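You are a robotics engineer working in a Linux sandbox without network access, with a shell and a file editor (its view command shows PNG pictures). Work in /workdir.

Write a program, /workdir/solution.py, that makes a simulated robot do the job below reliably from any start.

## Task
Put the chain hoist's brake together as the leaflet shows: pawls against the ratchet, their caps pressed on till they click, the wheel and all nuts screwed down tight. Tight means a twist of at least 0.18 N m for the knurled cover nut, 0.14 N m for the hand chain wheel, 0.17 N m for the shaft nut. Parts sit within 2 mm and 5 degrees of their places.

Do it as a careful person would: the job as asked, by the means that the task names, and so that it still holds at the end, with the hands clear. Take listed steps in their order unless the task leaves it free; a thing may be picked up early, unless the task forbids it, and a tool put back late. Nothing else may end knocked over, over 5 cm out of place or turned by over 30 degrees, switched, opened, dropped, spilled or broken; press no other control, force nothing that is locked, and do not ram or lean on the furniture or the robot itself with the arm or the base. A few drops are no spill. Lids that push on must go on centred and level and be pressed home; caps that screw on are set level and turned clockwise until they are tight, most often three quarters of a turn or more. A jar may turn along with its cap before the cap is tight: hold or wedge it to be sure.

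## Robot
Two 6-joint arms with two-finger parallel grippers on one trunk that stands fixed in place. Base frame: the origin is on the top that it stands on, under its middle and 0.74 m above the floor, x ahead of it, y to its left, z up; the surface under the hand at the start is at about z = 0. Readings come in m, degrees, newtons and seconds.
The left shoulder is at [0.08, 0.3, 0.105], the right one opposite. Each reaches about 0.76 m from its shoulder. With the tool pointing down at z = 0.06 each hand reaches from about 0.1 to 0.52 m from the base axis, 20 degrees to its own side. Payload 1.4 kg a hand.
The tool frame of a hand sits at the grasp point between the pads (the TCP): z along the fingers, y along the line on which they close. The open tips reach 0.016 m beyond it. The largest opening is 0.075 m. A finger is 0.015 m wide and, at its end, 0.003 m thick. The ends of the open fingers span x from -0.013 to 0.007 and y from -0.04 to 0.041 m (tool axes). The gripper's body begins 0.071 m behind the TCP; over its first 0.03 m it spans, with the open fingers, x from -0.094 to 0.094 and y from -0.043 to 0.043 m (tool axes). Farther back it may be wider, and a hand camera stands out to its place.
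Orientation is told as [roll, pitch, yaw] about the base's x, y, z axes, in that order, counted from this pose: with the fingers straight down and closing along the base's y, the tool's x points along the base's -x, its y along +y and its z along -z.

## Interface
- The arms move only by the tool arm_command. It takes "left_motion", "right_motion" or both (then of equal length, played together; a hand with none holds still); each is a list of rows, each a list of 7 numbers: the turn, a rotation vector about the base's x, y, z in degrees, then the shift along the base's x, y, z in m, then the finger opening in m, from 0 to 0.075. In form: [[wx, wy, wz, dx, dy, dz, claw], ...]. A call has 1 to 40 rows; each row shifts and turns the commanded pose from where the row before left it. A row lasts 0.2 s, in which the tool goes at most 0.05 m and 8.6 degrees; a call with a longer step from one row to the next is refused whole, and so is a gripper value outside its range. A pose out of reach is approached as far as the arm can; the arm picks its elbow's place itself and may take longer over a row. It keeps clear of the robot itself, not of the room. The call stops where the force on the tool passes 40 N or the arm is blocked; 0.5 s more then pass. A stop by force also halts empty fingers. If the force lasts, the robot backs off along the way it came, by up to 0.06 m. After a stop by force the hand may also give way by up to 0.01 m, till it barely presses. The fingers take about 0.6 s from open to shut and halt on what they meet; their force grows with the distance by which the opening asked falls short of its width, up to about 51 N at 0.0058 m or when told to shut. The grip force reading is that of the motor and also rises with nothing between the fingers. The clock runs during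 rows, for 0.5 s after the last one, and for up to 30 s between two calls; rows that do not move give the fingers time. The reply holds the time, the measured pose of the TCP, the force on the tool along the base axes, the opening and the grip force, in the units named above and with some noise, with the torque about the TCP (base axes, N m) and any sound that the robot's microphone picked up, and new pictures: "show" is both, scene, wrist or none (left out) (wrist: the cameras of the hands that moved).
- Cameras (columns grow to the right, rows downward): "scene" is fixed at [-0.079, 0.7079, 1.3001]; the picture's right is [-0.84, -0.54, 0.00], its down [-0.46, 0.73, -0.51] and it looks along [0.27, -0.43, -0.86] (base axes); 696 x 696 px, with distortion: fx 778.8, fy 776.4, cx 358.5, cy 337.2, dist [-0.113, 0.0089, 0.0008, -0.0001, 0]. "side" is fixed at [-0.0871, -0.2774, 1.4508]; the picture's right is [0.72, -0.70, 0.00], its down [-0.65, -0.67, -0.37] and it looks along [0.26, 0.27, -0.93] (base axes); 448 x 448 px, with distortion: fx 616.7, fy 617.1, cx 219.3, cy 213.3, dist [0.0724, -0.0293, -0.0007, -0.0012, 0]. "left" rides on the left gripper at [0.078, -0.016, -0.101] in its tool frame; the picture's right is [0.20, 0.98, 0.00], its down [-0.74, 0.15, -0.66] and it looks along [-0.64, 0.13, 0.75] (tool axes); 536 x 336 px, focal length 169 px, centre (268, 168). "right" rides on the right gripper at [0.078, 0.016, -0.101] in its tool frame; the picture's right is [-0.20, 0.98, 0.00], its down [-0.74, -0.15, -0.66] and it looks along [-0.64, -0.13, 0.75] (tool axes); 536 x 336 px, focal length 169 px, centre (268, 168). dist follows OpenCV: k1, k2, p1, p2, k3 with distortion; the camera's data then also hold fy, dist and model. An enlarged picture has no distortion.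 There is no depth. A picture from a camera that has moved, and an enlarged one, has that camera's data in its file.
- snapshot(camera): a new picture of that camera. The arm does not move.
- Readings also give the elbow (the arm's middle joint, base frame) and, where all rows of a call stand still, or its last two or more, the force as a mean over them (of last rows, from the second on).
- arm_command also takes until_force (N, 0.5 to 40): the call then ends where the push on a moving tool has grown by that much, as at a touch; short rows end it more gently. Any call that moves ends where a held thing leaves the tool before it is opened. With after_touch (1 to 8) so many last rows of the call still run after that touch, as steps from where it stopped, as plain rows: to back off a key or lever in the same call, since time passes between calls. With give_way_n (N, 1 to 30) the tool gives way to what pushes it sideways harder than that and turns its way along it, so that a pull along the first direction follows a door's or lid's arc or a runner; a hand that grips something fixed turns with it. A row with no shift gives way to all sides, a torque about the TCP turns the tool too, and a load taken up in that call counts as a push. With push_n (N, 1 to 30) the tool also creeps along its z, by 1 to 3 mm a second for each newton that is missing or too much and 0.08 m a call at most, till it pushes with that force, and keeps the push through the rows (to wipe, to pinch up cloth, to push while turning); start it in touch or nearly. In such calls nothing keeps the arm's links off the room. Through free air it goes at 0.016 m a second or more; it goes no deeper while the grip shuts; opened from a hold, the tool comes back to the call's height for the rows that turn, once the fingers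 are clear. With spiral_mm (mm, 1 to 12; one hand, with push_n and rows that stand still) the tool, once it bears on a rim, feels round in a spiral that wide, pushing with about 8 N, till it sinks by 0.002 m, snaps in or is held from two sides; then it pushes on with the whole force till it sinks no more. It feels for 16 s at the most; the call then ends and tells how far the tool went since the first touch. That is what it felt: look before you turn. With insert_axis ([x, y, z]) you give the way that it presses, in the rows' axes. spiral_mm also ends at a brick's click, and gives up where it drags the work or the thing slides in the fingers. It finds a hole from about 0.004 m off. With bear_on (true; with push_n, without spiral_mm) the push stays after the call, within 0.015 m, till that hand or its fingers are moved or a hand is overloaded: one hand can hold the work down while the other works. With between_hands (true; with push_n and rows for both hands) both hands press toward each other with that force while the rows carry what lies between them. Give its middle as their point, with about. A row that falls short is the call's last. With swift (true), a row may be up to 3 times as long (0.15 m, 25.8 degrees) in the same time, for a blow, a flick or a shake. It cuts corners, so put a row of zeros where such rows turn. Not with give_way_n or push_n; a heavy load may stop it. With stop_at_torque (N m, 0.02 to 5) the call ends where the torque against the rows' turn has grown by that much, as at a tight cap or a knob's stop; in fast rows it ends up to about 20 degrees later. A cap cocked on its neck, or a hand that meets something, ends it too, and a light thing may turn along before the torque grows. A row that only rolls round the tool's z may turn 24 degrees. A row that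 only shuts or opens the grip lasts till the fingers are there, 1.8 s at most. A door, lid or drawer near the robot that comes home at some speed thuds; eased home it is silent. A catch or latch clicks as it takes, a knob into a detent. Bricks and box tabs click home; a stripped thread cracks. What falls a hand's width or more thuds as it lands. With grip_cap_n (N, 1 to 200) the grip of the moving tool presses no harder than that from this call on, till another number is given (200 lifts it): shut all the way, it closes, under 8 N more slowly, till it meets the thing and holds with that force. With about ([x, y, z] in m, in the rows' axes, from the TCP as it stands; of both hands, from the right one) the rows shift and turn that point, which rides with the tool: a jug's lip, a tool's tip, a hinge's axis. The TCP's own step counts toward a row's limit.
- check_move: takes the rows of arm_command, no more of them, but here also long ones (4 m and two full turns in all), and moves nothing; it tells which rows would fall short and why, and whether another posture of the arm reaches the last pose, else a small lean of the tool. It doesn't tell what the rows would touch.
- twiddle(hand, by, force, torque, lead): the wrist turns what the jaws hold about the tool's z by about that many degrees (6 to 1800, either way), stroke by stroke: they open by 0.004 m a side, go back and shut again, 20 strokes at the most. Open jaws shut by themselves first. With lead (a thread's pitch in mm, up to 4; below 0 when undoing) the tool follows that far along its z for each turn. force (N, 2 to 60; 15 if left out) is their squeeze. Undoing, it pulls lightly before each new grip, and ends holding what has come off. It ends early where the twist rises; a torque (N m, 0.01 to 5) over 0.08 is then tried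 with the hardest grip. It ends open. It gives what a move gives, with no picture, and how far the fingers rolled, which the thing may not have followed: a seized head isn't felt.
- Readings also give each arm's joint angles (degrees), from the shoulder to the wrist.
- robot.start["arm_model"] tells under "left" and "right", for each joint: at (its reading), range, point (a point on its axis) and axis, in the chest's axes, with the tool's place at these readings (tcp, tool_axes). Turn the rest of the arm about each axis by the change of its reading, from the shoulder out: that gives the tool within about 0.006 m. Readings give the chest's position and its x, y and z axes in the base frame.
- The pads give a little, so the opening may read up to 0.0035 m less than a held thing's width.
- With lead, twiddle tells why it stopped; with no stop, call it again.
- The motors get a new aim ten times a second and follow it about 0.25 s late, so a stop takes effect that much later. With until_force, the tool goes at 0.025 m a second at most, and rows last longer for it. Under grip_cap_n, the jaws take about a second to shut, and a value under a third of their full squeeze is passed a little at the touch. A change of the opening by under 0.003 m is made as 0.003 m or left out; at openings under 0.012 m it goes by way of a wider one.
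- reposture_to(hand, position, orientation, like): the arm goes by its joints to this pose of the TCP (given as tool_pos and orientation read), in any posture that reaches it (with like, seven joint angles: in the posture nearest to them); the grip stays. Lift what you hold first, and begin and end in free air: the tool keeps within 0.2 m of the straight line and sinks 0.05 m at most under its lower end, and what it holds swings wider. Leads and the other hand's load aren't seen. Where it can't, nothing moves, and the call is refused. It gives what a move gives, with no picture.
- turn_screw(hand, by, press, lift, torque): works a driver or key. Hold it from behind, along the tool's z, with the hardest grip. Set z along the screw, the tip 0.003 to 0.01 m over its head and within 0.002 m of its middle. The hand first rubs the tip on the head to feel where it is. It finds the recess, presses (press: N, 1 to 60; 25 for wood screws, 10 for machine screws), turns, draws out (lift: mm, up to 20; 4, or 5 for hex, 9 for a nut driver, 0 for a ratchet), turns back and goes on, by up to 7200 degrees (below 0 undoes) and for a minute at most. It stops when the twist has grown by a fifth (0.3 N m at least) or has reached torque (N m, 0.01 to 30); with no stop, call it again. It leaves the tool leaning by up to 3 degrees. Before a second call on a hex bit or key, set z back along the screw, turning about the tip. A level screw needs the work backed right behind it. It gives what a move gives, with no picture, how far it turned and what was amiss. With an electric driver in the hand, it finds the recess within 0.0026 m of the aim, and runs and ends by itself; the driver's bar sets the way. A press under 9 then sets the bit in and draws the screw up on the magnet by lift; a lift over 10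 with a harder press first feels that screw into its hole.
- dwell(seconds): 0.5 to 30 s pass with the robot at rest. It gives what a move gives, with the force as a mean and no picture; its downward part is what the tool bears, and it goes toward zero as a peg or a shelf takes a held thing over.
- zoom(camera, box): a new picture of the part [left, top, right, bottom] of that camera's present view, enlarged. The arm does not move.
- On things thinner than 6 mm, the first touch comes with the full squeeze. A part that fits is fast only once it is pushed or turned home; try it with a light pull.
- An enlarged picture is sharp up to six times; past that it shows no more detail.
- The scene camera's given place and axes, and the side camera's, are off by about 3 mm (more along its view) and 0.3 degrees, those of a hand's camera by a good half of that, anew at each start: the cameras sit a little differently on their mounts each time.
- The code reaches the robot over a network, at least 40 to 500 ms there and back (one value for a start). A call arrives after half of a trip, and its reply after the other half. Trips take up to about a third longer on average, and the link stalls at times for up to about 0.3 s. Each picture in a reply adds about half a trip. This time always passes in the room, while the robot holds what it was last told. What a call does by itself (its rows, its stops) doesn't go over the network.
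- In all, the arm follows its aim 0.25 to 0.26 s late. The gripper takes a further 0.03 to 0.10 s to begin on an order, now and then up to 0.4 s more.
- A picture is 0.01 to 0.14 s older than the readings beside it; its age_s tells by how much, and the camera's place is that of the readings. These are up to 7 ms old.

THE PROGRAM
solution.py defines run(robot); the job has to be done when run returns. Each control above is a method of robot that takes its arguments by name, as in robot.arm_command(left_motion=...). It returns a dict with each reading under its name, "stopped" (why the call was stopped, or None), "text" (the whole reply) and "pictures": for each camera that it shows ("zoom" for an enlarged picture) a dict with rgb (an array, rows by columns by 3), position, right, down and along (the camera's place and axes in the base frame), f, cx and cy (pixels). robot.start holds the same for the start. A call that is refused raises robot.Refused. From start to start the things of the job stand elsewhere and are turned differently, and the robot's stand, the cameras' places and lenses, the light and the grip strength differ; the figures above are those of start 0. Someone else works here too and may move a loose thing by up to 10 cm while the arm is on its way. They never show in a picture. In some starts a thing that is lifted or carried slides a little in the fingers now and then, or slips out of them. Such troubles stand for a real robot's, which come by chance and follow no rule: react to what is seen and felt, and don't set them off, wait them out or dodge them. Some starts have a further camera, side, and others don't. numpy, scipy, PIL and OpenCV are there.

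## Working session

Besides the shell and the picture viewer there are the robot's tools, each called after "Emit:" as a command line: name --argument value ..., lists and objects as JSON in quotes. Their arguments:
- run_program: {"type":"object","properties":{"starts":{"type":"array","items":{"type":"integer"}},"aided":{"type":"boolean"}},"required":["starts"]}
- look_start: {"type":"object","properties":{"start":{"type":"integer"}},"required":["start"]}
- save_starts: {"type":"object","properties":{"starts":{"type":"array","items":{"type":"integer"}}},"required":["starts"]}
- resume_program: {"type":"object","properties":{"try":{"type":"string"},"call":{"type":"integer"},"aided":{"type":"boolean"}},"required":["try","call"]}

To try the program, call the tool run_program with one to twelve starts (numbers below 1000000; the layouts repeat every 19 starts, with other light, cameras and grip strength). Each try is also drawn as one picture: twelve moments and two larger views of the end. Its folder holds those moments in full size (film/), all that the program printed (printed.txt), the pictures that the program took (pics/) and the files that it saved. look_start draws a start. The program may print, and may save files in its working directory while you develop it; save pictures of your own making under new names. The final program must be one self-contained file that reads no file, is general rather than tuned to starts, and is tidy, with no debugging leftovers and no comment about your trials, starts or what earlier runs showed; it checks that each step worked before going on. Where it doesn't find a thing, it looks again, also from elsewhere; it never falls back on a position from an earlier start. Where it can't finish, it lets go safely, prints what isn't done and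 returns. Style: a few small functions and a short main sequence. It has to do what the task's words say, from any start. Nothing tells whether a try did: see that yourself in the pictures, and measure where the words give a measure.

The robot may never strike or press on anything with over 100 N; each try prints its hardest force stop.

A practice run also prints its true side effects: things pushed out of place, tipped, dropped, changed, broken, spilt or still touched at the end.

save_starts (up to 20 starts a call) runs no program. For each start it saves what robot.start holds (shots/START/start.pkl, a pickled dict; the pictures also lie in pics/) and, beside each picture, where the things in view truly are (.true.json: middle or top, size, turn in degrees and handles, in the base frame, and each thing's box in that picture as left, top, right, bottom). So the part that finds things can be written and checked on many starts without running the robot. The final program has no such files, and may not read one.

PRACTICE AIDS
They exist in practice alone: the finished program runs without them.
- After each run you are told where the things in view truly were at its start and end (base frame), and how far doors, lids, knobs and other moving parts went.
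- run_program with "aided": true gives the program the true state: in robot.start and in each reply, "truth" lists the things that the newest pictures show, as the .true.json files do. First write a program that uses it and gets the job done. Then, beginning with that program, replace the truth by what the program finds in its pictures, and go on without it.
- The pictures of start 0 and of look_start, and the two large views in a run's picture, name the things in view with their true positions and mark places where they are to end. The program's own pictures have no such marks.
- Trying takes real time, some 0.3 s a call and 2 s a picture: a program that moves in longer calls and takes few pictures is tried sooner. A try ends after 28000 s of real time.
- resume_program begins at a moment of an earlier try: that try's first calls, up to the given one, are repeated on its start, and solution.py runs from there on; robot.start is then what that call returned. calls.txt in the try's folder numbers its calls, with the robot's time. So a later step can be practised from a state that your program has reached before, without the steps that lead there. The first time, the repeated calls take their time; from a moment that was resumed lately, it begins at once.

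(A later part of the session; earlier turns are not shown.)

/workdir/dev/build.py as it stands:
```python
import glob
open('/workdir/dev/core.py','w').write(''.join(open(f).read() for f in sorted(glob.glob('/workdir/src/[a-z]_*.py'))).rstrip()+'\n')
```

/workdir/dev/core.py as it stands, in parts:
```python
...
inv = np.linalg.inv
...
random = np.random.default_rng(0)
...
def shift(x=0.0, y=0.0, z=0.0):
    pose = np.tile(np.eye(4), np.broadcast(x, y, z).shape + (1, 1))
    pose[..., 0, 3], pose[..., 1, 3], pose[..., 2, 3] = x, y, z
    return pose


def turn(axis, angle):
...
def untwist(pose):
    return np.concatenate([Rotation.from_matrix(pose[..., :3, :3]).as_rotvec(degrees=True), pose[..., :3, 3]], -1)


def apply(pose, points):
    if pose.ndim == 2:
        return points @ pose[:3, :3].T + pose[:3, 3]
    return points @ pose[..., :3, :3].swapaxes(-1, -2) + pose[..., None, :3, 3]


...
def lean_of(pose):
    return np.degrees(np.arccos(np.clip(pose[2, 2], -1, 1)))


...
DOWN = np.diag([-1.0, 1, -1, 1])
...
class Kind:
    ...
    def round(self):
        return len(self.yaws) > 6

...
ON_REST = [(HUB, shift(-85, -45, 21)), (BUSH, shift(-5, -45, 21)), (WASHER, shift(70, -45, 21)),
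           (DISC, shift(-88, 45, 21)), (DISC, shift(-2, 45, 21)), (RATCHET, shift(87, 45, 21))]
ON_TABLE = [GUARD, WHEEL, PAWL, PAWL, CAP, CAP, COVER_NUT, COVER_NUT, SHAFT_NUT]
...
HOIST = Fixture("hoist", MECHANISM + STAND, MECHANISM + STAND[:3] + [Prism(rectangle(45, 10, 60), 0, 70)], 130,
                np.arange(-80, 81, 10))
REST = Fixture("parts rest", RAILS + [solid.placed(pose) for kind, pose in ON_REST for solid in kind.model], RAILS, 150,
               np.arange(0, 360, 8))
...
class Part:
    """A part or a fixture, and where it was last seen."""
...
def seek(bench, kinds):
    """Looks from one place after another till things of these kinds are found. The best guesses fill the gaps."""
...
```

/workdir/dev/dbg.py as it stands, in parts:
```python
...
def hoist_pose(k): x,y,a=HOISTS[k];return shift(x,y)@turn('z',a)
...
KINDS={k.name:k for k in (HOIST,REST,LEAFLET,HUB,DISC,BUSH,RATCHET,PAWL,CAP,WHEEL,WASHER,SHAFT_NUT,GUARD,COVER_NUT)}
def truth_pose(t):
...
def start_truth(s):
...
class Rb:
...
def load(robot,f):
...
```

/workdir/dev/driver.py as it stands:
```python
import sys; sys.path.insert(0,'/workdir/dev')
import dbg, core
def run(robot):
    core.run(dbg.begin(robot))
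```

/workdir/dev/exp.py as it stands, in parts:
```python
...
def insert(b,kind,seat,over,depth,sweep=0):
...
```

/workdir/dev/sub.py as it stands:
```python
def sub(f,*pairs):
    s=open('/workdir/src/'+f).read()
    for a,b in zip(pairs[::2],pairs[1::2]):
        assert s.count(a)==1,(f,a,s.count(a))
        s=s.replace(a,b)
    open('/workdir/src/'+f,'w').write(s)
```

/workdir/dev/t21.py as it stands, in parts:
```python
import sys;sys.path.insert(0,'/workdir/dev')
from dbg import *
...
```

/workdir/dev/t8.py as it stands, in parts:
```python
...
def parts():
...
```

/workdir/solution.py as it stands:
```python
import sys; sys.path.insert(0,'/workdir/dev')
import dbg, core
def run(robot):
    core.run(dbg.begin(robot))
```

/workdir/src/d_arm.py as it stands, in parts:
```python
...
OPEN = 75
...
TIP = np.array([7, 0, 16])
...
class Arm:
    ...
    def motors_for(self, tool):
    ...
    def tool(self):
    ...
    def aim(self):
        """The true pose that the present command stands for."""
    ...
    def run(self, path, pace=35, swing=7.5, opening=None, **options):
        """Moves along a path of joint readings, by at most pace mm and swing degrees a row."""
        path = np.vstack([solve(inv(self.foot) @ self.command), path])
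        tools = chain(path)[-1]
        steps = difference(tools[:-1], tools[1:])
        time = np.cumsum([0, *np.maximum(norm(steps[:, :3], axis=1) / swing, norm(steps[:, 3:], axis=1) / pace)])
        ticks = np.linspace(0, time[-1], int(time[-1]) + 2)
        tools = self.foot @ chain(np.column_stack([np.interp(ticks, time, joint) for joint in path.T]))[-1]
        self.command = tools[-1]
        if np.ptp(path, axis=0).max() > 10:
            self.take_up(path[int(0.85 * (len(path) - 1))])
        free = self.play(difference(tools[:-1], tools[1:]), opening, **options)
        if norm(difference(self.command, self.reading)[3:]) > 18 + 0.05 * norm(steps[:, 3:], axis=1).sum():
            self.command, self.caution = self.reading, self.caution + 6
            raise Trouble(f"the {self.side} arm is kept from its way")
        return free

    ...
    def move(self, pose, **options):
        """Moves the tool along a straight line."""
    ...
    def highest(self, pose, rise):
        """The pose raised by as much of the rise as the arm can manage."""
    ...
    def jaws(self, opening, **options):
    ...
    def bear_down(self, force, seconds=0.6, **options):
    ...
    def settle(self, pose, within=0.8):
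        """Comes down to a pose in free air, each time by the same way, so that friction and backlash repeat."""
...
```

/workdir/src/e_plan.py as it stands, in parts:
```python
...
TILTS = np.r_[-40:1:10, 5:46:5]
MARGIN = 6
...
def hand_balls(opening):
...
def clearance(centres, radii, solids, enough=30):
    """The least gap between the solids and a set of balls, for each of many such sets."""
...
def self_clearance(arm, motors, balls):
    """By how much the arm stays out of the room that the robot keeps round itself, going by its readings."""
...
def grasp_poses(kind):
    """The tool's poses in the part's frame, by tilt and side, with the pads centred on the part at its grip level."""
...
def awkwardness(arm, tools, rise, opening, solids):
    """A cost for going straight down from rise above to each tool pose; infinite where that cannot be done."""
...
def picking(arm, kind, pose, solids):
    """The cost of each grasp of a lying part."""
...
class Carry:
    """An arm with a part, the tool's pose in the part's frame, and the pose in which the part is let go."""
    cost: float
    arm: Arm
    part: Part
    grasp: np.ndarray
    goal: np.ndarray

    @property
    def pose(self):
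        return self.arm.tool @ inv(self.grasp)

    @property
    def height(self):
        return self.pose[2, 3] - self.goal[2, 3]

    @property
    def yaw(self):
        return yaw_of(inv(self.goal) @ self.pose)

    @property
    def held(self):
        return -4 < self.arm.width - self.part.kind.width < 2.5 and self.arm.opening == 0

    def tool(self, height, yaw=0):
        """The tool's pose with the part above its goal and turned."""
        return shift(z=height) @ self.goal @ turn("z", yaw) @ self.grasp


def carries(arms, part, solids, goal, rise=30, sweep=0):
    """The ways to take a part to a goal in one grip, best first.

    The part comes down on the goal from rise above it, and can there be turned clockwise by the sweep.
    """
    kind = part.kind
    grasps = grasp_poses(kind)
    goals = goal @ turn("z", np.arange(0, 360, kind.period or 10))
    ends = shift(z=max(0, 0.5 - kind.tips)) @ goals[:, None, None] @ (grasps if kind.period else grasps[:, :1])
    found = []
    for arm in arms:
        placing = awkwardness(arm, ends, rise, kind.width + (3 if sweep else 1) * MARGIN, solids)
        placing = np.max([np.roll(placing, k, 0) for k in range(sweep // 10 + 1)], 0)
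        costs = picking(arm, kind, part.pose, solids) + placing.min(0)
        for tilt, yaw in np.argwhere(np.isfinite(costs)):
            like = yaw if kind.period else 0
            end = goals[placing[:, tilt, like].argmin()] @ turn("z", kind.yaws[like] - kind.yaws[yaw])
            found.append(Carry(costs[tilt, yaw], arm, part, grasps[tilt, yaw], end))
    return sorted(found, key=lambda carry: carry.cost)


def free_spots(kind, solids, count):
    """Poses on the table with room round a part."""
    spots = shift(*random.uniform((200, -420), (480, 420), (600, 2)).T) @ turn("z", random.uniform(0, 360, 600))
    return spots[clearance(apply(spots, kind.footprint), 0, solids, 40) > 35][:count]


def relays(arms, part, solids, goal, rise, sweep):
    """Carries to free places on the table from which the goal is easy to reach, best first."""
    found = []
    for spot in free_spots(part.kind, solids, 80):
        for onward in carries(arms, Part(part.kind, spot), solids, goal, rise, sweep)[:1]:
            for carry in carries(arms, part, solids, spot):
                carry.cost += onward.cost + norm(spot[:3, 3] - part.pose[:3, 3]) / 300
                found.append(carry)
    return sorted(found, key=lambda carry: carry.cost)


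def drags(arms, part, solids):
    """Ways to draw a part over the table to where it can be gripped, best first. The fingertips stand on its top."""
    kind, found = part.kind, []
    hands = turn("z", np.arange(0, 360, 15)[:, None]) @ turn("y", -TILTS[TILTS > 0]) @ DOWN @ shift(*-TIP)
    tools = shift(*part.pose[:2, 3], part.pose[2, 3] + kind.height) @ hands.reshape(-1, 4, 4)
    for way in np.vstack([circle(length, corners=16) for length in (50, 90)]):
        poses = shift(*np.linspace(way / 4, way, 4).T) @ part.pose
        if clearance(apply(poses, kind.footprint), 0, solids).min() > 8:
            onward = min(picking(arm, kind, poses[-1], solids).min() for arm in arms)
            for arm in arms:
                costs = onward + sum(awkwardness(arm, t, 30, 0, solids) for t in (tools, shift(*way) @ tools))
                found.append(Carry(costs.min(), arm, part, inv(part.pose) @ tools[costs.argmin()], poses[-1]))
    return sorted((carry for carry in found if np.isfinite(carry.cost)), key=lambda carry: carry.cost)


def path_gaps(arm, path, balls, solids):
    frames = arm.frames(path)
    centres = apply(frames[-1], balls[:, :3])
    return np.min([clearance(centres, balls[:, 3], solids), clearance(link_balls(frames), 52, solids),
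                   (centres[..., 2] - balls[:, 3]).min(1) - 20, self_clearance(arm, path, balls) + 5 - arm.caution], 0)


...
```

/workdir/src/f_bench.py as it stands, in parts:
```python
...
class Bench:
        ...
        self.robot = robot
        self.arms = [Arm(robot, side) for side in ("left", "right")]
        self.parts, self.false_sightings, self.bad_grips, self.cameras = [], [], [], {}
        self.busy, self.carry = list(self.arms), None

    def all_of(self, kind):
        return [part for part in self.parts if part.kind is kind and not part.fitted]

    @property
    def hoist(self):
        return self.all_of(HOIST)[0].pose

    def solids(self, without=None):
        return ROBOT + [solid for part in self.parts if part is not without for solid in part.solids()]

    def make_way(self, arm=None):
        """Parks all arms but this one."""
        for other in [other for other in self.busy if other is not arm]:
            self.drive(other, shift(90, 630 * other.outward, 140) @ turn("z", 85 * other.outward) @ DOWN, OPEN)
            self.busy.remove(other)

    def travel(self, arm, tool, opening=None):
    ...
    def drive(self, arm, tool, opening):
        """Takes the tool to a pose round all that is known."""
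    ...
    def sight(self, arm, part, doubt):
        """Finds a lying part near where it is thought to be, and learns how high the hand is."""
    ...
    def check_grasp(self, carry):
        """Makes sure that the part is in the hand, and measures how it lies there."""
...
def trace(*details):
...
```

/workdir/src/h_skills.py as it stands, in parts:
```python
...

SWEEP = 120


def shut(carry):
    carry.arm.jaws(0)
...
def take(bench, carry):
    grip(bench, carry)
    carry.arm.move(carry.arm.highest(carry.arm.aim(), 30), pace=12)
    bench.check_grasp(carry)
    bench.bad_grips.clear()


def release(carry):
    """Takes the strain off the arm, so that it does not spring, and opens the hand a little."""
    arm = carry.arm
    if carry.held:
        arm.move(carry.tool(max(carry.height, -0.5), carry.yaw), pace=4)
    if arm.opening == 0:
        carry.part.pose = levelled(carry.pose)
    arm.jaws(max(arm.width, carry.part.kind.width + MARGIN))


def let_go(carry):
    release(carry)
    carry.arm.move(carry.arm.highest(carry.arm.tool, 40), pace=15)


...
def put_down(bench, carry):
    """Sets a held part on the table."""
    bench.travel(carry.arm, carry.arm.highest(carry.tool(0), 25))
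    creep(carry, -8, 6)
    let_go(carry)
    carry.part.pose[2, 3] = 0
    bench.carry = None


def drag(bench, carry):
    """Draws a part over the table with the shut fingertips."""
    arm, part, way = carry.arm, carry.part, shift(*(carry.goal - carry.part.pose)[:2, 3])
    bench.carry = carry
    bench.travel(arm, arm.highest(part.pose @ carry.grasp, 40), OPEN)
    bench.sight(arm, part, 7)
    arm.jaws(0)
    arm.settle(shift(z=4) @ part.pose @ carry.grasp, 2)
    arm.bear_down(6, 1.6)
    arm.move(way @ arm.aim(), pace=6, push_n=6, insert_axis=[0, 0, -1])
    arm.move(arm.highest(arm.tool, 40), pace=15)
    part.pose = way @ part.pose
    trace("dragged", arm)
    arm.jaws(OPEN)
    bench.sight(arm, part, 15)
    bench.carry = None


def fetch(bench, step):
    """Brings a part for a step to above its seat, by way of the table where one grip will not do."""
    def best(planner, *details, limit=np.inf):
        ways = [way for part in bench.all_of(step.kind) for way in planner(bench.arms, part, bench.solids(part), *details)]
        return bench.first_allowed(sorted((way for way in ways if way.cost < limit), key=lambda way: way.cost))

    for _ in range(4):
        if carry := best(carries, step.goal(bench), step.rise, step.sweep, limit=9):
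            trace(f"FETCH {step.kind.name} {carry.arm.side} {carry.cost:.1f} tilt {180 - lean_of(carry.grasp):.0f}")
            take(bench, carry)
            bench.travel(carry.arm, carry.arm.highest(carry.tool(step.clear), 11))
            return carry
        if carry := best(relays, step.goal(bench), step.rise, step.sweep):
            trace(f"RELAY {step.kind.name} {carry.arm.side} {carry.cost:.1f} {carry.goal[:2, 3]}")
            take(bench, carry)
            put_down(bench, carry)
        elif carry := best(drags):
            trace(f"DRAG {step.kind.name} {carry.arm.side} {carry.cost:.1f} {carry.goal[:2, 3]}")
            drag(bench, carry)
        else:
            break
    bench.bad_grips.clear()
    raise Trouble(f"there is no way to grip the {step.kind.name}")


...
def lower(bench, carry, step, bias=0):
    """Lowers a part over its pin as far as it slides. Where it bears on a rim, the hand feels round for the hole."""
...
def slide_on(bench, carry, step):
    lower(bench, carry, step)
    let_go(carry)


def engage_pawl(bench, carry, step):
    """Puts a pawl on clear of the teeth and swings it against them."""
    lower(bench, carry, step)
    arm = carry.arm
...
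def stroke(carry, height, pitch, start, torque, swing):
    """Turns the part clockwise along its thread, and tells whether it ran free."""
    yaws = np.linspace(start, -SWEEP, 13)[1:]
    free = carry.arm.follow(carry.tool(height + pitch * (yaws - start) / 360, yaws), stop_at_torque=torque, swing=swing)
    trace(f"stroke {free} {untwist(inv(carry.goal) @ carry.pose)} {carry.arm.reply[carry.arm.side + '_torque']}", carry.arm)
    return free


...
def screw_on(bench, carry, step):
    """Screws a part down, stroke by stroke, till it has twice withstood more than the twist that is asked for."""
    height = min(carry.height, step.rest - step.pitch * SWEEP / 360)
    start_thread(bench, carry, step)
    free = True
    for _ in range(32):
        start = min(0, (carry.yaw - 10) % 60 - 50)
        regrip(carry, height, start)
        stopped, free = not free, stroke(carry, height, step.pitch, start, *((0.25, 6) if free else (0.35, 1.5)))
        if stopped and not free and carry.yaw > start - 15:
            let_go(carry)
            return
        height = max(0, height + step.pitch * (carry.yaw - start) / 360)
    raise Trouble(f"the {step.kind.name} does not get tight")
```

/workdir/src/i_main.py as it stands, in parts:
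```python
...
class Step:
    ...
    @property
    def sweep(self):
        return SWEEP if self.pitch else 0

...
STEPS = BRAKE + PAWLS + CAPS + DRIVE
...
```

```bash
cd /workdir; cat > /tmp/e.py <<'E'
import sys;sys.path.insert(0,'/workdir/dev')
from sub import sub
import re
sub('d_arm.py','''    @property
    def clicked(self):
        return "snap" in self.heard or "click" in self.heard

''','',
'self.command, self.caution = self.reading, self.caution + 6','self.command, self.caution = self.reading, min(12, self.caution + 6)')
sub('f_bench.py','''    def solids(self, without=None):''','''    @property
    def clicked(self):
        return any(sound in arm.heard for arm in self.arms for sound in ("snap", "click"))

    def solids(self, without=None):''',
'''            self.drive(other, shift(90, 630 * other.outward, 140) @ turn("z", 85 * other.outward) @ DOWN, OPEN)
''','''            parked = shift(90, 640 * other.outward, 140) @ turn("z", 85 * other.outward) @ turn("y", -12) @ DOWN
            self.drive(other, parked, OPEN)
''')
s=open('src/e_plan.py').read()
a=s.index('def drags(');b=s.index('def path_gaps')
s=s[:a]+'''def pulls(arms, part, solids):
    """Ways to hook the fingertips behind a part and pull it to where it can be gripped, best first."""
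    kind, found = part.kind, []
    hands = shift(z=min(7, kind.height / 2)) @ turn("y", -TILTS[TILTS >= 0]) @ DOWN @ shift(*-TIP)
    for yaw, length in itertools.product(range(0, 360, 15), (60, 100)):
        grasps = turn("z", yaw) @ shift(reach_of(kind, yaw) + np.array([[8], [16], [24]])) @ hands
        grasps = grasps.reshape(-1, 4, 4)
        ways = turn("z", yaw) @ shift(-np.linspace(length / 4, length, 4)) @ turn("z", -yaw)
        poses, opening = part.pose @ ways, kind.width / 2
        if clearance(apply(poses, kind.footprint), 0, solids).min() > 8:
            onward = min(picking(arm, kind, poses[-2], solids).min() for arm in arms)
            for arm in arms:
                costs = (onward + awkwardness(arm, part.pose @ grasps, 30, opening, solids + part.solids())
                         + awkwardness(arm, poses[-1] @ grasps, 30, opening, solids))
                found.append(Carry(costs.min(), arm, part, grasps[costs.argmin()], poses[-1]))
    return sorted((carry for carry in found if np.isfinite(carry.cost)), key=lambda carry: carry.cost)


def reach_of(kind, yaw):
    """How far a part's outline lies from its middle in a direction."""
    ahead, aside, _ = apply(turn("z", -yaw), kind.footprint).T
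    return ahead[np.abs(aside) < kind.width / 4 + 5].max()


'''+s[b:]
a=s.index('def carries(');b=s.index('def free_spots')
s=s[:a]+'''def carries(arms, part, solids, goal, rise=30, sweeps=(0,)):
    """The ways to take a part to a goal in one grip, best first.

    The part comes down on the goal from rise above it, and can there be turned clockwise by one of the sweeps.
    """
    kind = part.kind
    grasps = grasp_poses(kind)
    goals = goal @ turn("z", np.arange(0, 360, kind.period or 10))
    ends = shift(z=max(0, 0.5 - kind.tips)) @ goals[:, None, None] @ (grasps if kind.period else grasps[:, :1])
    opening, found = kind.width + (3 if any(sweeps) else 1) * MARGIN, []
    for arm in arms:
        taking, landing = picking(arm, kind, part.pose, solids), awkwardness(arm, ends, rise, opening, solids)
        turning = awkwardness(arm, ends, 20, opening, solids) if any(sweeps) else landing
        for sweep in sweeps:
            placing = np.max([landing, *(np.roll(turning, k, 0) for k in range(sweep // 10 + 1))], 0)
            costs = taking + placing.min(0) + (sweeps[0] - sweep) / 20
            for tilt, yaw in np.argwhere(np.isfinite(costs)):
                like = yaw if kind.period else 0
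                end = goals[placing[:, tilt, like].argmin()] @ turn("z", kind.yaws[like] - kind.yaws[yaw])
                found.append(Carry(costs[tilt, yaw], arm, part, grasps[tilt, yaw], end, sweep))
    return sorted(found, key=lambda carry: carry.cost)


'''+s[b:]
s=s.replace('''    """An arm with a part, the tool's pose in the part's frame, and the pose in which the part is let go."""''','''    """An arm with a part, the tool's pose in the part's frame, the pose in which the part is let go, and how far
    the hand can turn it there."""''').replace('''    goal: np.ndarray

    @property
    def pose''','''    goal: np.ndarray
    sweep: int = 0

    @property
    def pose''').replace('def relays(arms, part, solids, goal, rise, sweep):','def relays(arms, part, solids, goal, rise, sweeps):').replace('solids, goal, rise, sweep)[:1]','solids, goal, rise, sweeps)[:1]')
open('src/e_plan.py','w').write(s)
s=open('src/h_skills.py').read()
a=s.index('def drag(');b=s.index('def fetch')
s=s[:a]+'''def pull(bench, carry):
    """Pulls a part over the table with the fingertips."""
    arm, part, way = carry.arm, carry.part, shift(*(carry.goal - carry.part.pose)[:2, 3])
    bench.carry = carry
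    bench.travel(arm, arm.highest(part.pose @ carry.grasp, 50), OPEN)
    bench.sight(arm, part, 7)
    arm.jaws(part.kind.width / 2)
    arm.settle(shift(z=part.kind.height) @ part.pose @ carry.grasp, 2)
    arm.move(part.pose @ carry.grasp, pace=6)
    arm.move(way @ arm.aim(), pace=8)
    arm.move(arm.highest(shift(*-0.1 * way[:2, 3]) @ arm.aim(), 40), pace=10)
    part.pose = way @ part.pose
    trace("pulled", arm)
    find_again(bench)


def find_again(bench):
    """Looks for the part that the hand has been at."""
    part, bench.carry = bench.carry.part, None
    bench.make_way()
    bench.parts.remove(part)
    seek(bench, [part.kind])


'''+s[b:]
s=s.replace('SWEEP = 120\n\n\n','').replace('step.sweep','step.sweeps')
open('src/h_skills.py','w').write(s)
sub('h_skills.py','''best(drags):
            trace(f"DRAG {step.kind.name} {carry.arm.side} {carry.cost:.1f} {carry.goal[:2, 3]}")
            drag(bench, carry)''','''best(pulls):
            trace(f"PULL {step.kind.name} {carry.arm.side} {carry.cost:.1f} {carry.goal[:2, 3]}")
            pull(bench, carry)''',
'''{carry.cost:.1f} tilt {180 - lean_of(carry.grasp):.0f}")
            take(bench, carry)''','''{carry.cost:.1f} tilt {180 - lean_of(carry.grasp):.0f} sweep {carry.sweep}")
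            take(bench, carry)''',
'''    bench.check_grasp(carry)
    ray =''','''    bench.check_grasp(carry)
    for hand in bench.arms:
        hand.heard = ""
    ray =''',
'''    arm = carry.arm
    if carry.height > step.clear:
        arm.heard = ""
    lower(bench, carry, step)
    for force in (12, 20, 30, 30):
        if carry.held and not arm.clicked:
            arm.bear_down(force, 1.6)
            trace(f"pressed {force} {untwist(inv(carry.goal) @ carry.pose)} {arm.heard}", arm)
    arm.move(carry.tool(max(carry.height, -2), carry.yaw), pace=4)
    bench.check_grasp(carry)
    let_go(carry)
    if not arm.clicked:''','''    lower(bench, carry, step)
    for force in (12, 20, 30, 30):
        if carry.held and not bench.clicked:
            carry.arm.bear_down(force, 1.6)
            trace(f"pressed {force} {untwist(inv(carry.goal) @ carry.pose)} {carry.arm.heard}", carry.arm)
    let_go(carry)
    if not bench.clicked:''',
'np.linspace(start, -SWEEP, 13)','np.linspace(start, -carry.sweep, 13)',
'step.pitch * SWEEP / 360','step.pitch * carry.sweep / 360',
'for _ in range(32):','for _ in range(50):')
sub('i_main.py','''    def sweep(self):
        return SWEEP if self.pitch else 0''','''    def sweeps(self):
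        return (120, 90) if self.pitch else (0,)''',
'''    bench.carry = None
    bench.parts.remove(carry.part)
    seek(bench, [step.kind])
    return None''','''    find_again(bench)
    return None''')
E
python3 /tmp/e.py && python3 dev/build.py; cd dev; cat > t27.py <<'E'
from dbg import *
from t21 import ck
import json,glob
def world(s):
    b=Bench(Rb(s));T=start_truth(s);b.parts=[Part(HOIST,hoist_pose(s%19))]+[Part(KINDS[t['name']],truth_pose(t)) for t in T if t['name'] in KINDS and KINDS[t['name']] in ON_TABLE]
    r=[t for t in T if 'parts rest' in t['name']]
    if r: R=truth_pose(r[0]);b.parts+=[Part(REST,R)]+[Part(k,R@p) for k,p in ON_REST]
    for a in b.arms: a.errors[11]=-12
    return b
def errs():
    E=[]
    for f in glob.glob('/workdir/runs/03*/ck_SURVEYED.pkl'):
        try: b,n=pickle.load(open(f,'rb'));E.append([a.errors for a in b.arms])
        except Exception as e: pass
    return E
def plan(b,full=False):
    out=[]
    for st in STEPS:
        goal,rise,sweep=st.goal(b),st.rise,st.sweeps;P=b.all_of(st.kind)
        if not P: out.append(st.kind.name+':unknown');continue
        w=sorted([c for p in P for c in carries(b.arms,p,b.solids(p),goal,rise,sweep)],key=lambda c:c.cost);t=''
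        if not w or w[0].cost>9: w=sorted([c for p in P for c in relays(b.arms,p,b.solids(p),goal,rise,sweep)],key=lambda c:c.cost);t='R'
        if not w: w=pulls(b.arms,P[0],b.solids(P[0]));t='D'+(str((w[0].goal-P[0].pose)[:2,3].round()) if w else '')
        if not w: out.append(f'{st.kind.name}:NONE{P[0].pose[:2,3].round()}');p=P[0]
        else:
            c=w[0];p=c.part;g=self_clearance(c.arm,c.arm.motors_for(p.pose@c.grasp)[None],hand_balls(min(75,st.kind.width+12)))[0]
            if t[:1]=='D' or c.cost>8 or g<0 or c.sweep==90 or full: out.append(f'{st.kind.name.split()[-1]}:{t}{c.cost:.1f}/{c.arm.side[0]}{180-lean_of(c.grasp):.0f}'+(f'/g{g:.0f}' if g<12 else '')+('/s90' if c.sweep==90 else ''))
        p.pose=goal;p.fitted=True
    return out
if __name__=='__main__':
  E=errs();print(len(E),np.std(E,0).round(1)[:,:12],np.mean(E,0).round(1)[:,:12]);n=int(sys.argv[1]);rg=np.random.default_rng(1)
  for s in map(int,sys.argv[2:]):
    for k in range(n):
        b=world(s);e=E[rg.integers(len(E))]
        for a,x in zip(b.arms,e): a.errors=x
        print(s,*plan(b),flush=True)
E
export OMP_NUM_THREADS=1; (python3 t27.py 3 0 1 2 3 4 5 6 7 8 9 > /tmp/o1 &  python3 t27.py 3 10 11 12 13 14 15 16 17 18 >/tmp/o2; wait); cat /tmp/o1; tail -n +5 /tmp/o2
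```

```text
24 [[0.4 0.4 0.2 2.3 1.1 3.4 0.2 0.2 0.  9.9 3.5 1.2]
 [0.4 0.5 0.2 1.5 1.2 2.4 0.1 0.3 0.  6.9 5.  2.4]] [[ 0.3  0.5  0.   0.2 -1.   1.8  0.1 -1.   0.   4.7  3.2 -0.2]
 [ 0.2  0.3  0.  -0.8 -0.7  1.3 -0.1 -1.   0.  -0.6 -0.6  0.4]]
0 pawl:8.7/r35 cap:6.4/l40/g-8 wheel:5.0/r40/s90 nut:5.3/r35/s90
0 cap:7.1/l35/g-7 wheel:4.5/r35/s90 nut:4.9/r30/s90
0 pawl:8.7/r30 cap:5.5/l35/g-4 wheel:4.6/r35/s90 nut:5.0/r30/s90
1 guard:D[-98. -17.]3.9/r45
1 guard:D[-98. -17.]3.8/r45
1 guard:D[-91. -42.]3.4/r45
2 guard:D[-60.  -1.]6.7/r45
2 guard:D[-60.  -1.]6.9/r45
2 guard:D[-58. -17.]5.6/r45
3 wheel:4.8/r35/s90 nut:3.9/l30/s90 nut:4.9/l35/s90 nut:4.6/r30/s90
3 cap:4.6/l25/g-1 nut:5.1/r35/s90
3
4 nut:4.3/r30/s90 nut:4.2/r25/s90
4 nut:4.3/r30/s90 nut:4.4/r25/s90
4 nut:4.3/r30/s90 nut:4.2/r25/s90
5 wheel:4.8/r35/s90 nut:5.9/r35/s90
5 wheel:4.5/r35/s90 nut:5.3/r30/s90
5 wheel:4.4/r35/s90 nut:4.4/l30/s90 nut:5.2/r30/s90
6 wheel:5.1/r40/s90 nut:5.0/r35/s90
6 wheel:4.8/r35/s90 nut:4.9/r35/s90
6 wheel:5.1/r40/s90 nut:5.0/r35/s90
7 nut:R13.1/r10/g-4 nut:4.2/r30/s90 nut:3.9/r25/s90
7 nut:R13.8/r10/g-4 guard:8.4/r45 nut:4.4/r30/s90 nut:4.1/r30/s90
7 nut:R15.8/r20/g1 nut:4.2/r30/s90 nut:3.8/r25/s90
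8
8 nut:4.5/r30/s90
8 nut:5.0/r35/s90 nut:4.2/r30/s90
9 nut:6.3/r40/s90
9 nut:7.1/r40/s90
9 nut:3.8/l30/s90 nut:6.0/l40/s90 nut:6.0/r40/s90
10
10
11 wheel:5.1/r35/s90 nut:8.4/r45/s90 nut:5.0/r35/s90
11 wheel:5.0/r35/s90 nut:8.2/r45/s90 nut:4.9/r30/s90
11 nut:4.6/r30/s90
12 cap:R11.0/r10/g2 wheel:5.0/r35/s90 nut:4.9/r35/s90
12 cap:R10.7/r10/g3 nut:4.9/r35/s90
12 cap:R11.2/r10/g-3 nut:4.6/r30/s90
13 nut:5.2/r35/s90
13 pawl:6.3/l30/g-3 wheel:4.3/r30/s90
13 pawl:6.9/l35/g-7 wheel:4.1/r30/s90
14 nut:4.2/r30/s90 nut:4.6/r25/s90
14 nut:4.2/r30/s90 nut:4.7/r25/s90
14 nut:4.2/r30/s90 nut:4.6/r25/s90
15 wheel:4.8/r35/s90 nut:5.4/r35/s90
15 nut:5.0/r30/s90
15 wheel:4.4/r35/s90 nut:4.9/r30/s90
16 wheel:5.0/r40/s90 nut:4.9/r35/s90
16 wheel:4.7/r35/s90 nut:4.8/r35/s90
16 wheel:5.0/r40/s90 nut:5.0/r35/s90
17 cap:6.5/r15/g-7 wheel:4.8/r35/s90 nut:4.7/r30/s90
17 cap:6.1/l30/g-6 wheel:5.2/r40/s90 nut:5.0/r35/s90
17 cap:6.5/r15/g-7 wheel:4.6/r35/s90 nut:4.5/r30/s90
18 pawl:R10.4/r40/g-8 cap:5.8/l10/g-5 nut:4.1/l30/s90 nut:4.0/l25/s90
18 pawl:R17.1/l20/g4 cap:5.6/l15/g-3 nut:4.2/l30/s90 nut:4.7/l35/s90 nut:4.3/l30/s90
18 pawl:R9.1/r30/g-8
```

```bash
cd /workdir; sed -i 's|(sweeps\[0\] - sweep) / 20|(sweeps[0] - sweep) / 10|' src/e_plan.py; python3 dev/build.py; cat dev/rep.py; cp dev/driver.py solution.py
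```

```text
import sys,glob,re
for d in sorted(glob.glob(f'/workdir/runs/{sys.argv[1]}_start*'),key=lambda d:int(d.split('start')[-1])):
    L=open(d+'/dev.txt').read().splitlines();c=lambda w:sum(w in l for l in L)
    P=open(d+'/printed.txt').read().strip().splitlines()
    print(d.split('_')[-1],'L',int(d.split('start')[-1])%19,'done',c(' DONE '),'relay',c(' RELAY '),'drag',c(' DRAG '),'spiral',c(' spiral '),'calls',L[-1].split()[0],[p for p in P if not p.startswith('Mishap')][-1:] or '')
    T=[re.sub(r' \[.*','',l) for l in L if ' TROUBLE ' in l]
    for t in T[:int(sys.argv[2]) if len(sys.argv)>2 else 5]: print('     ',t[:150].replace('TROUBLE ',''))
```

Emit:
run_program --starts '[1,2,4,5,9,11]' --aided true

```text
start 1: the program ran to its end; ended at 1777 s after 1307 calls; force stops 0; side effects: none; picture: runs/037_start1/film.png
truly, at the start (base frame, m): brake hub middle [0.187, 0.467, 0.03], turned -81.0 degrees; friction disc middle [0.276, 0.485, 0.023], turned -81.0 degrees; friction disc middle [0.29, 0.4, 0.023], turned -81.0 degrees; bronze bush middle [0.201, 0.389, 0.024], turned -81.0 degrees; ratchet ring middle [0.305, 0.313, 0.024], turned -81.0 degrees; check washer middle [0.213, 0.315, 0.023], turned -81.0 degrees; pawl middle [0.215, 0.072, 0.004], turned -118.0 degrees; pawl middle [0.21, -0.046, 0.004], turned -68.0 degrees; wheel guard middle [0.57, -0.104, 0.009], turned -80.0 degrees; pawl cap middle [0.165, -0.077, 0.006], turned 2.0 degrees; knurled cover nut middle [0.276, -0.206, 0.007], turned 167.0 degrees; pawl cap middle [0.195, -0.188, 0.006], turned 109.0 degrees; knurled cover nut middle [0.366, -0.233, 0.007], turned -144.0 degrees; hand chain wheel middle [0.347, -0.082, 0.02], turned -99.0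 degrees; shaft nut middle [0.23, 0.197, 0.006], turned -146.0 degrees; brake parts rest middle [0.246, 0.391, 0.011], turned -81.0 degrees
truly, at the end (base frame, m): brake hub middle [0.36, 0.15, 0.094], turned 168.0 degrees; friction disc middle [0.36, 0.15, 0.093], turned -160.0 degrees; friction disc middle [0.36, 0.15, 0.102], turned -164.0 degrees; bronze bush middle [0.36, 0.15, 0.097], turned 170.0 degrees; ratchet ring middle [0.361, 0.15, 0.097], turned -60.0 degrees; check washer middle [0.36, 0.15, 0.146], turned -53.0 degrees; pawl middle [0.398, 0.157, 0.097], turned 92.0 degrees; pawl middle [0.322, 0.143, 0.097], turned -89.0 degrees; wheel guard middle [0.36, 0.149, 0.156], turned -90.0 degrees; pawl cap middle [0.407, 0.15, 0.107], turned 48.0 degrees; knurled cover nut middle [0.36, 0.22, 0.171], turned -80.0 degrees; pawl cap middle [0.313, 0.15, 0.107], turned 151.0 degrees; knurled cover nut middle [0.36, 0.08, 0.171], turned -72.0 degrees; hand chain wheel middle [0.36, 0.15, 0.123], turned 0.0 degrees; shaft nut middle [0.36, 0.15, 0.153], turned 32.0 degrees; chalk flask middle [0.1, -0.88, 0.051], turned -90.0 degrees
Mishap: the pawl lies askew in the hand.
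Mishap: the left arm was stopped on its way: stopped in row 5 (left hand): the held thing left the tool; the commanded pose is now the measured one.

start 2: the program ran to its end; ended at 1774 s after 1021 calls; force stops 0; side effects: none; picture: runs/037_start2/film.png
truly, at the start (base frame, m): brake hub middle [0.204, 0.489, 0.03], turned -83.0 degrees; friction disc middle [0.293, 0.503, 0.023], turned -83.0 degrees; friction disc middle [0.304, 0.418, 0.023], turned -83.0 degrees; bronze bush middle [0.215, 0.41, 0.024], turned -83.0 degrees; ratchet ring middle [0.316, 0.33, 0.024], turned -83.0 degrees; check washer middle [0.224, 0.335, 0.023], turned -83.0 degrees; pawl middle [0.204, 0.047, 0.004], turned -124.0 degrees; pawl middle [0.23, -0.057, 0.004], turned -60.0 degrees; wheel guard middle [0.582, -0.061, 0.009], turned 106.0 degrees; pawl cap middle [0.21, -0.185, 0.006], turned -3.0 degrees; knurled cover nut middle [0.303, -0.204, 0.007], turned -97.0 degrees; pawl cap middle [0.196, -0.123, 0.006], turned 153.0 degrees; knurled cover nut middle [0.459, -0.119, 0.007], turned 0.0 degrees; hand chain wheel middle [0.356, -0.064, 0.02], turned -5.0 degrees; shaft nut middle [0.168, -0.015, 0.006], turned -19.0 degrees; brake parts rest middle [0.26, 0.41, 0.011], turned -83.0 degrees
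truly, at the end (base frame, m): brake hub middle [0.36, 0.15, 0.094], turned -157.0 degrees; friction disc middle [0.361, 0.149, 0.093], turned -158.0 degrees; friction disc middle [0.36, 0.149, 0.102], turned -155.0 degrees; bronze bush middle [0.36, 0.149, 0.097], turned 172.0 degrees; ratchet ring middle [0.36, 0.148, 0.097], turned -138.0 degrees; check washer middle [0.36, 0.149, 0.146], turned 172.0 degrees; pawl middle [0.322, 0.143, 0.097], turned -88.0 degrees; pawl middle [0.398, 0.157, 0.097], turned 91.0 degrees; wheel guard middle [0.359, 0.149, 0.156], turned 90.0 degrees; pawl cap middle [0.313, 0.15, 0.107], turned 37.0 degrees; knurled cover nut middle [0.36, 0.22, 0.171], turned -10.0 degrees; pawl cap middle [0.407, 0.15, 0.107], turned -164.0 degrees; knurled cover nut middle [0.36, 0.08, 0.171], turned 54.0 degrees; hand chain wheel middle [0.36, 0.15, 0.123], turned 60.0 degrees; shaft nut middle [0.36, 0.15, 0.153], turned 83.0 degrees; chalk flask middle [0.1, -0.88, 0.051], turned -90.0 degrees

start 4: the program ran to its end; ended at 398 s after 355 calls; force stops 0; side effects: none; picture: runs/037_start4/film.png
truly, at the start (base frame, m): brake hub middle [0.168, 0.175, 0.03], turned -65.0 degrees; friction disc middle [0.248, 0.217, 0.023], turned -65.0 degrees; friction disc middle [0.285, 0.139, 0.023], turned -65.0 degrees; bronze bush middle [0.202, 0.103, 0.024], turned -65.0 degrees; ratchet ring middle [0.323, 0.059, 0.024], turned -65.0 degrees; check washer middle [0.235, 0.035, 0.023], turned -65.0 degrees; pawl middle [0.252, -0.279, 0.004], turned -109.0 degrees; pawl middle [0.227, -0.337, 0.004], turned -84.0 degrees; wheel guard middle [0.421, -0.551, 0.009], turned 92.0 degrees; pawl cap middle [0.25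, -0.399, 0.006], turned -159.0 degrees; knurled cover nut middle [0.344, -0.429, 0.007], turned 25.0 degrees; pawl cap middle [0.224, -0.501, 0.006], turned -177.0 degrees; knurled cover nut middle [0.208, -0.446, 0.007], turned -33.0 degrees; hand chain wheel middle [0.437, -0.338, 0.02], turned -91.0 degrees; shaft nut middle [0.153, -0.224, 0.006], turned -151.0 degrees; brake parts rest middle [0.245, 0.118, 0.011], turned -65.0 degrees
truly, at the end (base frame, m): brake hub middle [0.36, -0.15, 0.094], turned -105.0 degrees; friction disc middle [0.248, 0.217, 0.023], turned -65.0 degrees; friction disc middle [0.361, -0.149, 0.093], turned -115.0 degrees; bronze bush middle [0.36, -0.15, 0.097], turned -104.0 degrees; ratchet ring middle [0.321, 0.058, 0.024], turned -63.0 degrees; check washer middle [0.235, 0.035, 0.023], turned -65.0 degrees; pawl middle [0.252, -0.279, 0.004], turned -109.0 degrees; pawl middle [0.227, -0.337, 0.004], turned -84.0 degrees; wheel guard middle [0.421, -0.551, 0.009], turned 92.0 degrees; pawl cap middle [0.25, -0.399, 0.006], turned -159.0 degrees; knurled cover nut middle [0.344, -0.429, 0.007], turned 25.0 degrees; pawl cap middle [0.224, -0.501, 0.006], turned -177.0 degrees; knurled cover nut middle [0.208, -0.446, 0.007], turned -33.0 degrees; hand chain wheel middle [0.437, -0.338, 0.02], turned -91.0 degrees; shaft nut middle [0.153, -0.224, 0.006], turned -151.0 degrees; packing block middle [0.24, 0.915, 0.018], turned -90.0 degrees
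Mishap: the ratchet ring lies askew in the hand.
Mishap: the right arm was stopped on its way: stopped in row 1 (right hand): the held thing left the tool; the commanded pose is now the measured one.
Mishap: there is no way to grip the ratchet ring.
Mishap: there is no way to grip the ratchet ring.
Mishap: there is no way to grip the ratchet ring.
Mishap: there is no way to grip the ratchet ring.
Mishap: there is no way to grip the ratchet ring.
Mishap: there is no way to grip the ratchet ring.
Stopped: the ratchet ring could not be fitted. Not done: ratchet ring, friction disc, pawl, pawl, pawl cap, pawl cap, hand chain wheel, check washer, shaft nut, wheel guard, knurled cover nut, knurled cover nut.

start 5: the program ran to its end; ended at 1669 s after 1026 calls; force stops 0; side effects: none; picture: runs/037_start5/film.png
truly, at the start (base frame, m): brake hub middle [0.338, 0.421, 0.03], turned -94.0 degrees; friction disc middle [0.428, 0.418, 0.023], turned -94.0 degrees; friction disc middle [0.422, 0.332, 0.023], turned -94.0 degrees; bronze bush middle [0.332, 0.341, 0.024], turned -94.0 degrees; ratchet ring middle [0.416, 0.243, 0.024], turned -94.0 degrees; check washer middle [0.327, 0.266, 0.023], turned -94.0 degrees; pawl middle [0.2, -0.046, 0.004], turned -63.0 degrees; pawl middle [0.367, -0.109, 0.004], turned -116.0 degrees; wheel guard middle [0.594, -0.266, 0.009], turned -3.0 degrees; pawl cap middle [0.155, -0.237, 0.006], turned -164.0 degrees; knurled cover nut middle [0.307, -0.248, 0.007], turned 11.0 degrees; pawl cap middle [0.227, -0.192, 0.006], turned 2.0 degrees; knurled cover nut middle [0.202, -0.362, 0.007], turned 164.0 degrees; hand chain wheel middle [0.492, -0.053, 0.02], turned -126.0 degrees; shaft nut middle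 [0.179, -0.108, 0.006], turned -47.0 degrees; brake parts rest middle [0.377, 0.333, 0.011], turned -94.0 degrees
truly, at the end (base frame, m): brake hub middle [0.36, 0.05, 0.094], turned -160.0 degrees; friction disc middle [0.36, 0.049, 0.093], turned 177.0 degrees; friction disc middle [0.36, 0.049, 0.102], turned -180.0 degrees; bronze bush middle [0.36, 0.049, 0.097], turned -179.0 degrees; ratchet ring middle [0.36, 0.049, 0.097], turned -100.0 degrees; check washer middle [0.36, 0.05, 0.146], turned -63.0 degrees; pawl middle [0.399, 0.057, 0.097], turned 91.0 degrees; pawl middle [0.321, 0.043, 0.097], turned -90.0 degrees; wheel guard middle [0.359, 0.05, 0.156], turned 90.0 degrees; pawl cap middle [0.313, 0.05, 0.107], turned -83.0 degrees; knurled cover nut middle [0.36, 0.12, 0.171], turned 100.0 degrees; pawl cap middle [0.407, 0.05, 0.107], turned 52.0 degrees; knurled cover nut middle [0.36, -0.02, 0.171], turned -14.0 degrees; hand chain wheel middle [0.36, 0.05, 0.123], turned -62.0 degrees; shaft nut middle [0.36, 0.05, 0.153], turned 73.0 degrees; chalk flask middle [0.1, -0.98, 0.051], turned -90.0 degrees

start 9: the program ran to its end; ended at 1661 s after 1011 calls; force stops 0; side effects: none; picture: runs/037_start9/film.png
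truly, at the start (base frame, m): brake hub middle [0.368, 0.575, 0.03], turned -106.0 degrees; friction disc middle [0.455, 0.553, 0.023], turned -106.0 degrees; friction disc middle [0.432, 0.47, 0.023], turned -106.0 degrees; bronze bush middle [0.346, 0.498, 0.024], turned -106.0 degrees; ratchet ring middle [0.408, 0.385, 0.024], turned -106.0 degrees; check washer middle [0.326, 0.426, 0.023], turned -106.0 degrees; pawl middle [0.203, -0.014, 0.004], turned -72.0 degrees; pawl middle [0.25, -0.111, 0.004], turned -65.0 degrees; wheel guard middle [0.572, -0.21, 0.009], turned 32.0 degrees; pawl cap middle [0.138, -0.152, 0.006], turned 130.0 degrees; knurled cover nut middle [0.417, -0.178, 0.007], turned 163.0 degrees; pawl cap middle [0.218, -0.331, 0.006], turned 32.0 degrees; knurled cover nut middle [0.355, -0.271, 0.007], turned -49.0 degrees; hand chain wheel middle [0.441, -0.037, 0.02], turned 128.0 degrees; shaft nut middle [0.317, -0.021, 0.006], turned 30.0 degrees; brake parts rest middle [0.388, 0.481, 0.011], turned -106.0 degrees
truly, at the end (base frame, m): brake hub middle [0.36, 0.15, 0.094], turned -178.0 degrees; friction disc middle [0.36, 0.149, 0.102], turned -166.0 degrees; friction disc middle [0.361, 0.15, 0.093], turned -153.0 degrees; bronze bush middle [0.361, 0.15, 0.097], turned -180.0 degrees; pawl middle [0.399, 0.157, 0.097], turned 92.0 degrees; wheel guard middle [0.36, 0.149, 0.156], turned -90.0 degrees; pawl cap middle [0.407, 0.15, 0.107], turned -171.0 degrees; knurled cover nut middle [0.36, 0.22, 0.171], turned -109.0 degrees; knurled cover nut middle [0.36, 0.08, 0.171], turned 33.0 degrees; hand chain wheel middle [0.36, 0.15, 0.123], turned -180.0 degrees; shaft nut middle [0.36, 0.15, 0.153], turned 143.0 degrees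; chalk flask middle [0.1, -0.88, 0.051], turned -90.0 degrees; pocket tape middle [0.1, -0.955, 0.015], turned -90.0 degrees; chalk reel middle [0.01, -0.95, 0.016], turned -90.0 degrees; brake parts rest middle [0.388, 0.481, 0.011], turned -106.0 degrees; plumb bob middle [0.1, -1.027, 0.013], turned -90.0 degrees
Mishap: the wheel guard is not where it was.
Mishap: the wheel guard came out of the hand.

start 11: the program ran to its end; ended at 1679 s after 1150 calls; force stops 0; side effects: none; picture: runs/037_start11/film.png
truly, at the start (base frame, m): brake hub middle [0.291, 0.444, 0.03], turned -81.0 degrees; friction disc middle [0.379, 0.46, 0.023], turned -81.0 degrees; friction disc middle [0.392, 0.375, 0.023], turned -81.0 degrees; bronze bush middle [0.303, 0.365, 0.024], turned -81.0 degrees; ratchet ring middle [0.405, 0.287, 0.024], turned -81.0 degrees; check washer middle [0.314, 0.291, 0.023], turned -81.0 degrees; pawl middle [0.255, -0.084, 0.004], turned -80.0 degrees; pawl middle [0.19, -0.052, 0.004], turned -59.0 degrees; wheel guard middle [0.489, -0.182, 0.009], turned 109.0 degrees; pawl cap middle [0.175, -0.177, 0.006], turned 72.0 degrees; knurled cover nut middle [0.398, -0.256, 0.007], turned -152.0 degrees; pawl cap middle [0.172, -0.239, 0.006], turned 173.0 degrees; knurled cover nut middle [0.314, -0.391, 0.007], turned 109.0 degrees; hand chain wheel middle [0.351, -0.145, 0.02], turned -96.0 degrees; shaft nut middle [0.105, 0.063, 0.006], turned 126.0 degrees; brake parts rest middle [0.348, 0.367, 0.011], turned -81.0 degrees
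truly, at the end (base frame, m): brake hub middle [0.36, 0.05, 0.094], turned -148.0 degrees; friction disc middle [0.36, 0.049, 0.093], turned 176.0 degrees; friction disc middle [0.36, 0.05, 0.102], turned -173.0 degrees; bronze bush middle [0.36, 0.049, 0.097], turned -179.0 degrees; ratchet ring middle [0.36, 0.049, 0.097], turned -107.0 degrees; check washer middle [0.36, 0.049, 0.146], turned -61.0 degrees; pawl middle [0.321, 0.043, 0.097], turned -90.0 degrees; wheel guard middle [0.36, 0.051, 0.156], turned -90.0 degrees; pawl cap middle [0.313, 0.05, 0.107], turned 64.0 degrees; knurled cover nut middle [0.36, 0.12, 0.171], turned -66.0 degrees; pawl cap middle [0.407, 0.05, 0.107], turned -132.0 degrees; knurled cover nut middle [0.36, -0.02, 0.171], turned -134.0 degrees; hand chain wheel middle [0.36, 0.05, 0.123], turned -70.0 degrees; shaft nut middle [0.36, 0.05, 0.153], turned -47.0 degrees; chalk flask middle [0.1, -0.98, 0.051], turned -90.0 degrees; brake parts rest middle [0.348, 0.367, 0.011], turned -81.0 degrees
Mishap: the pawl cap is not where it was.
```

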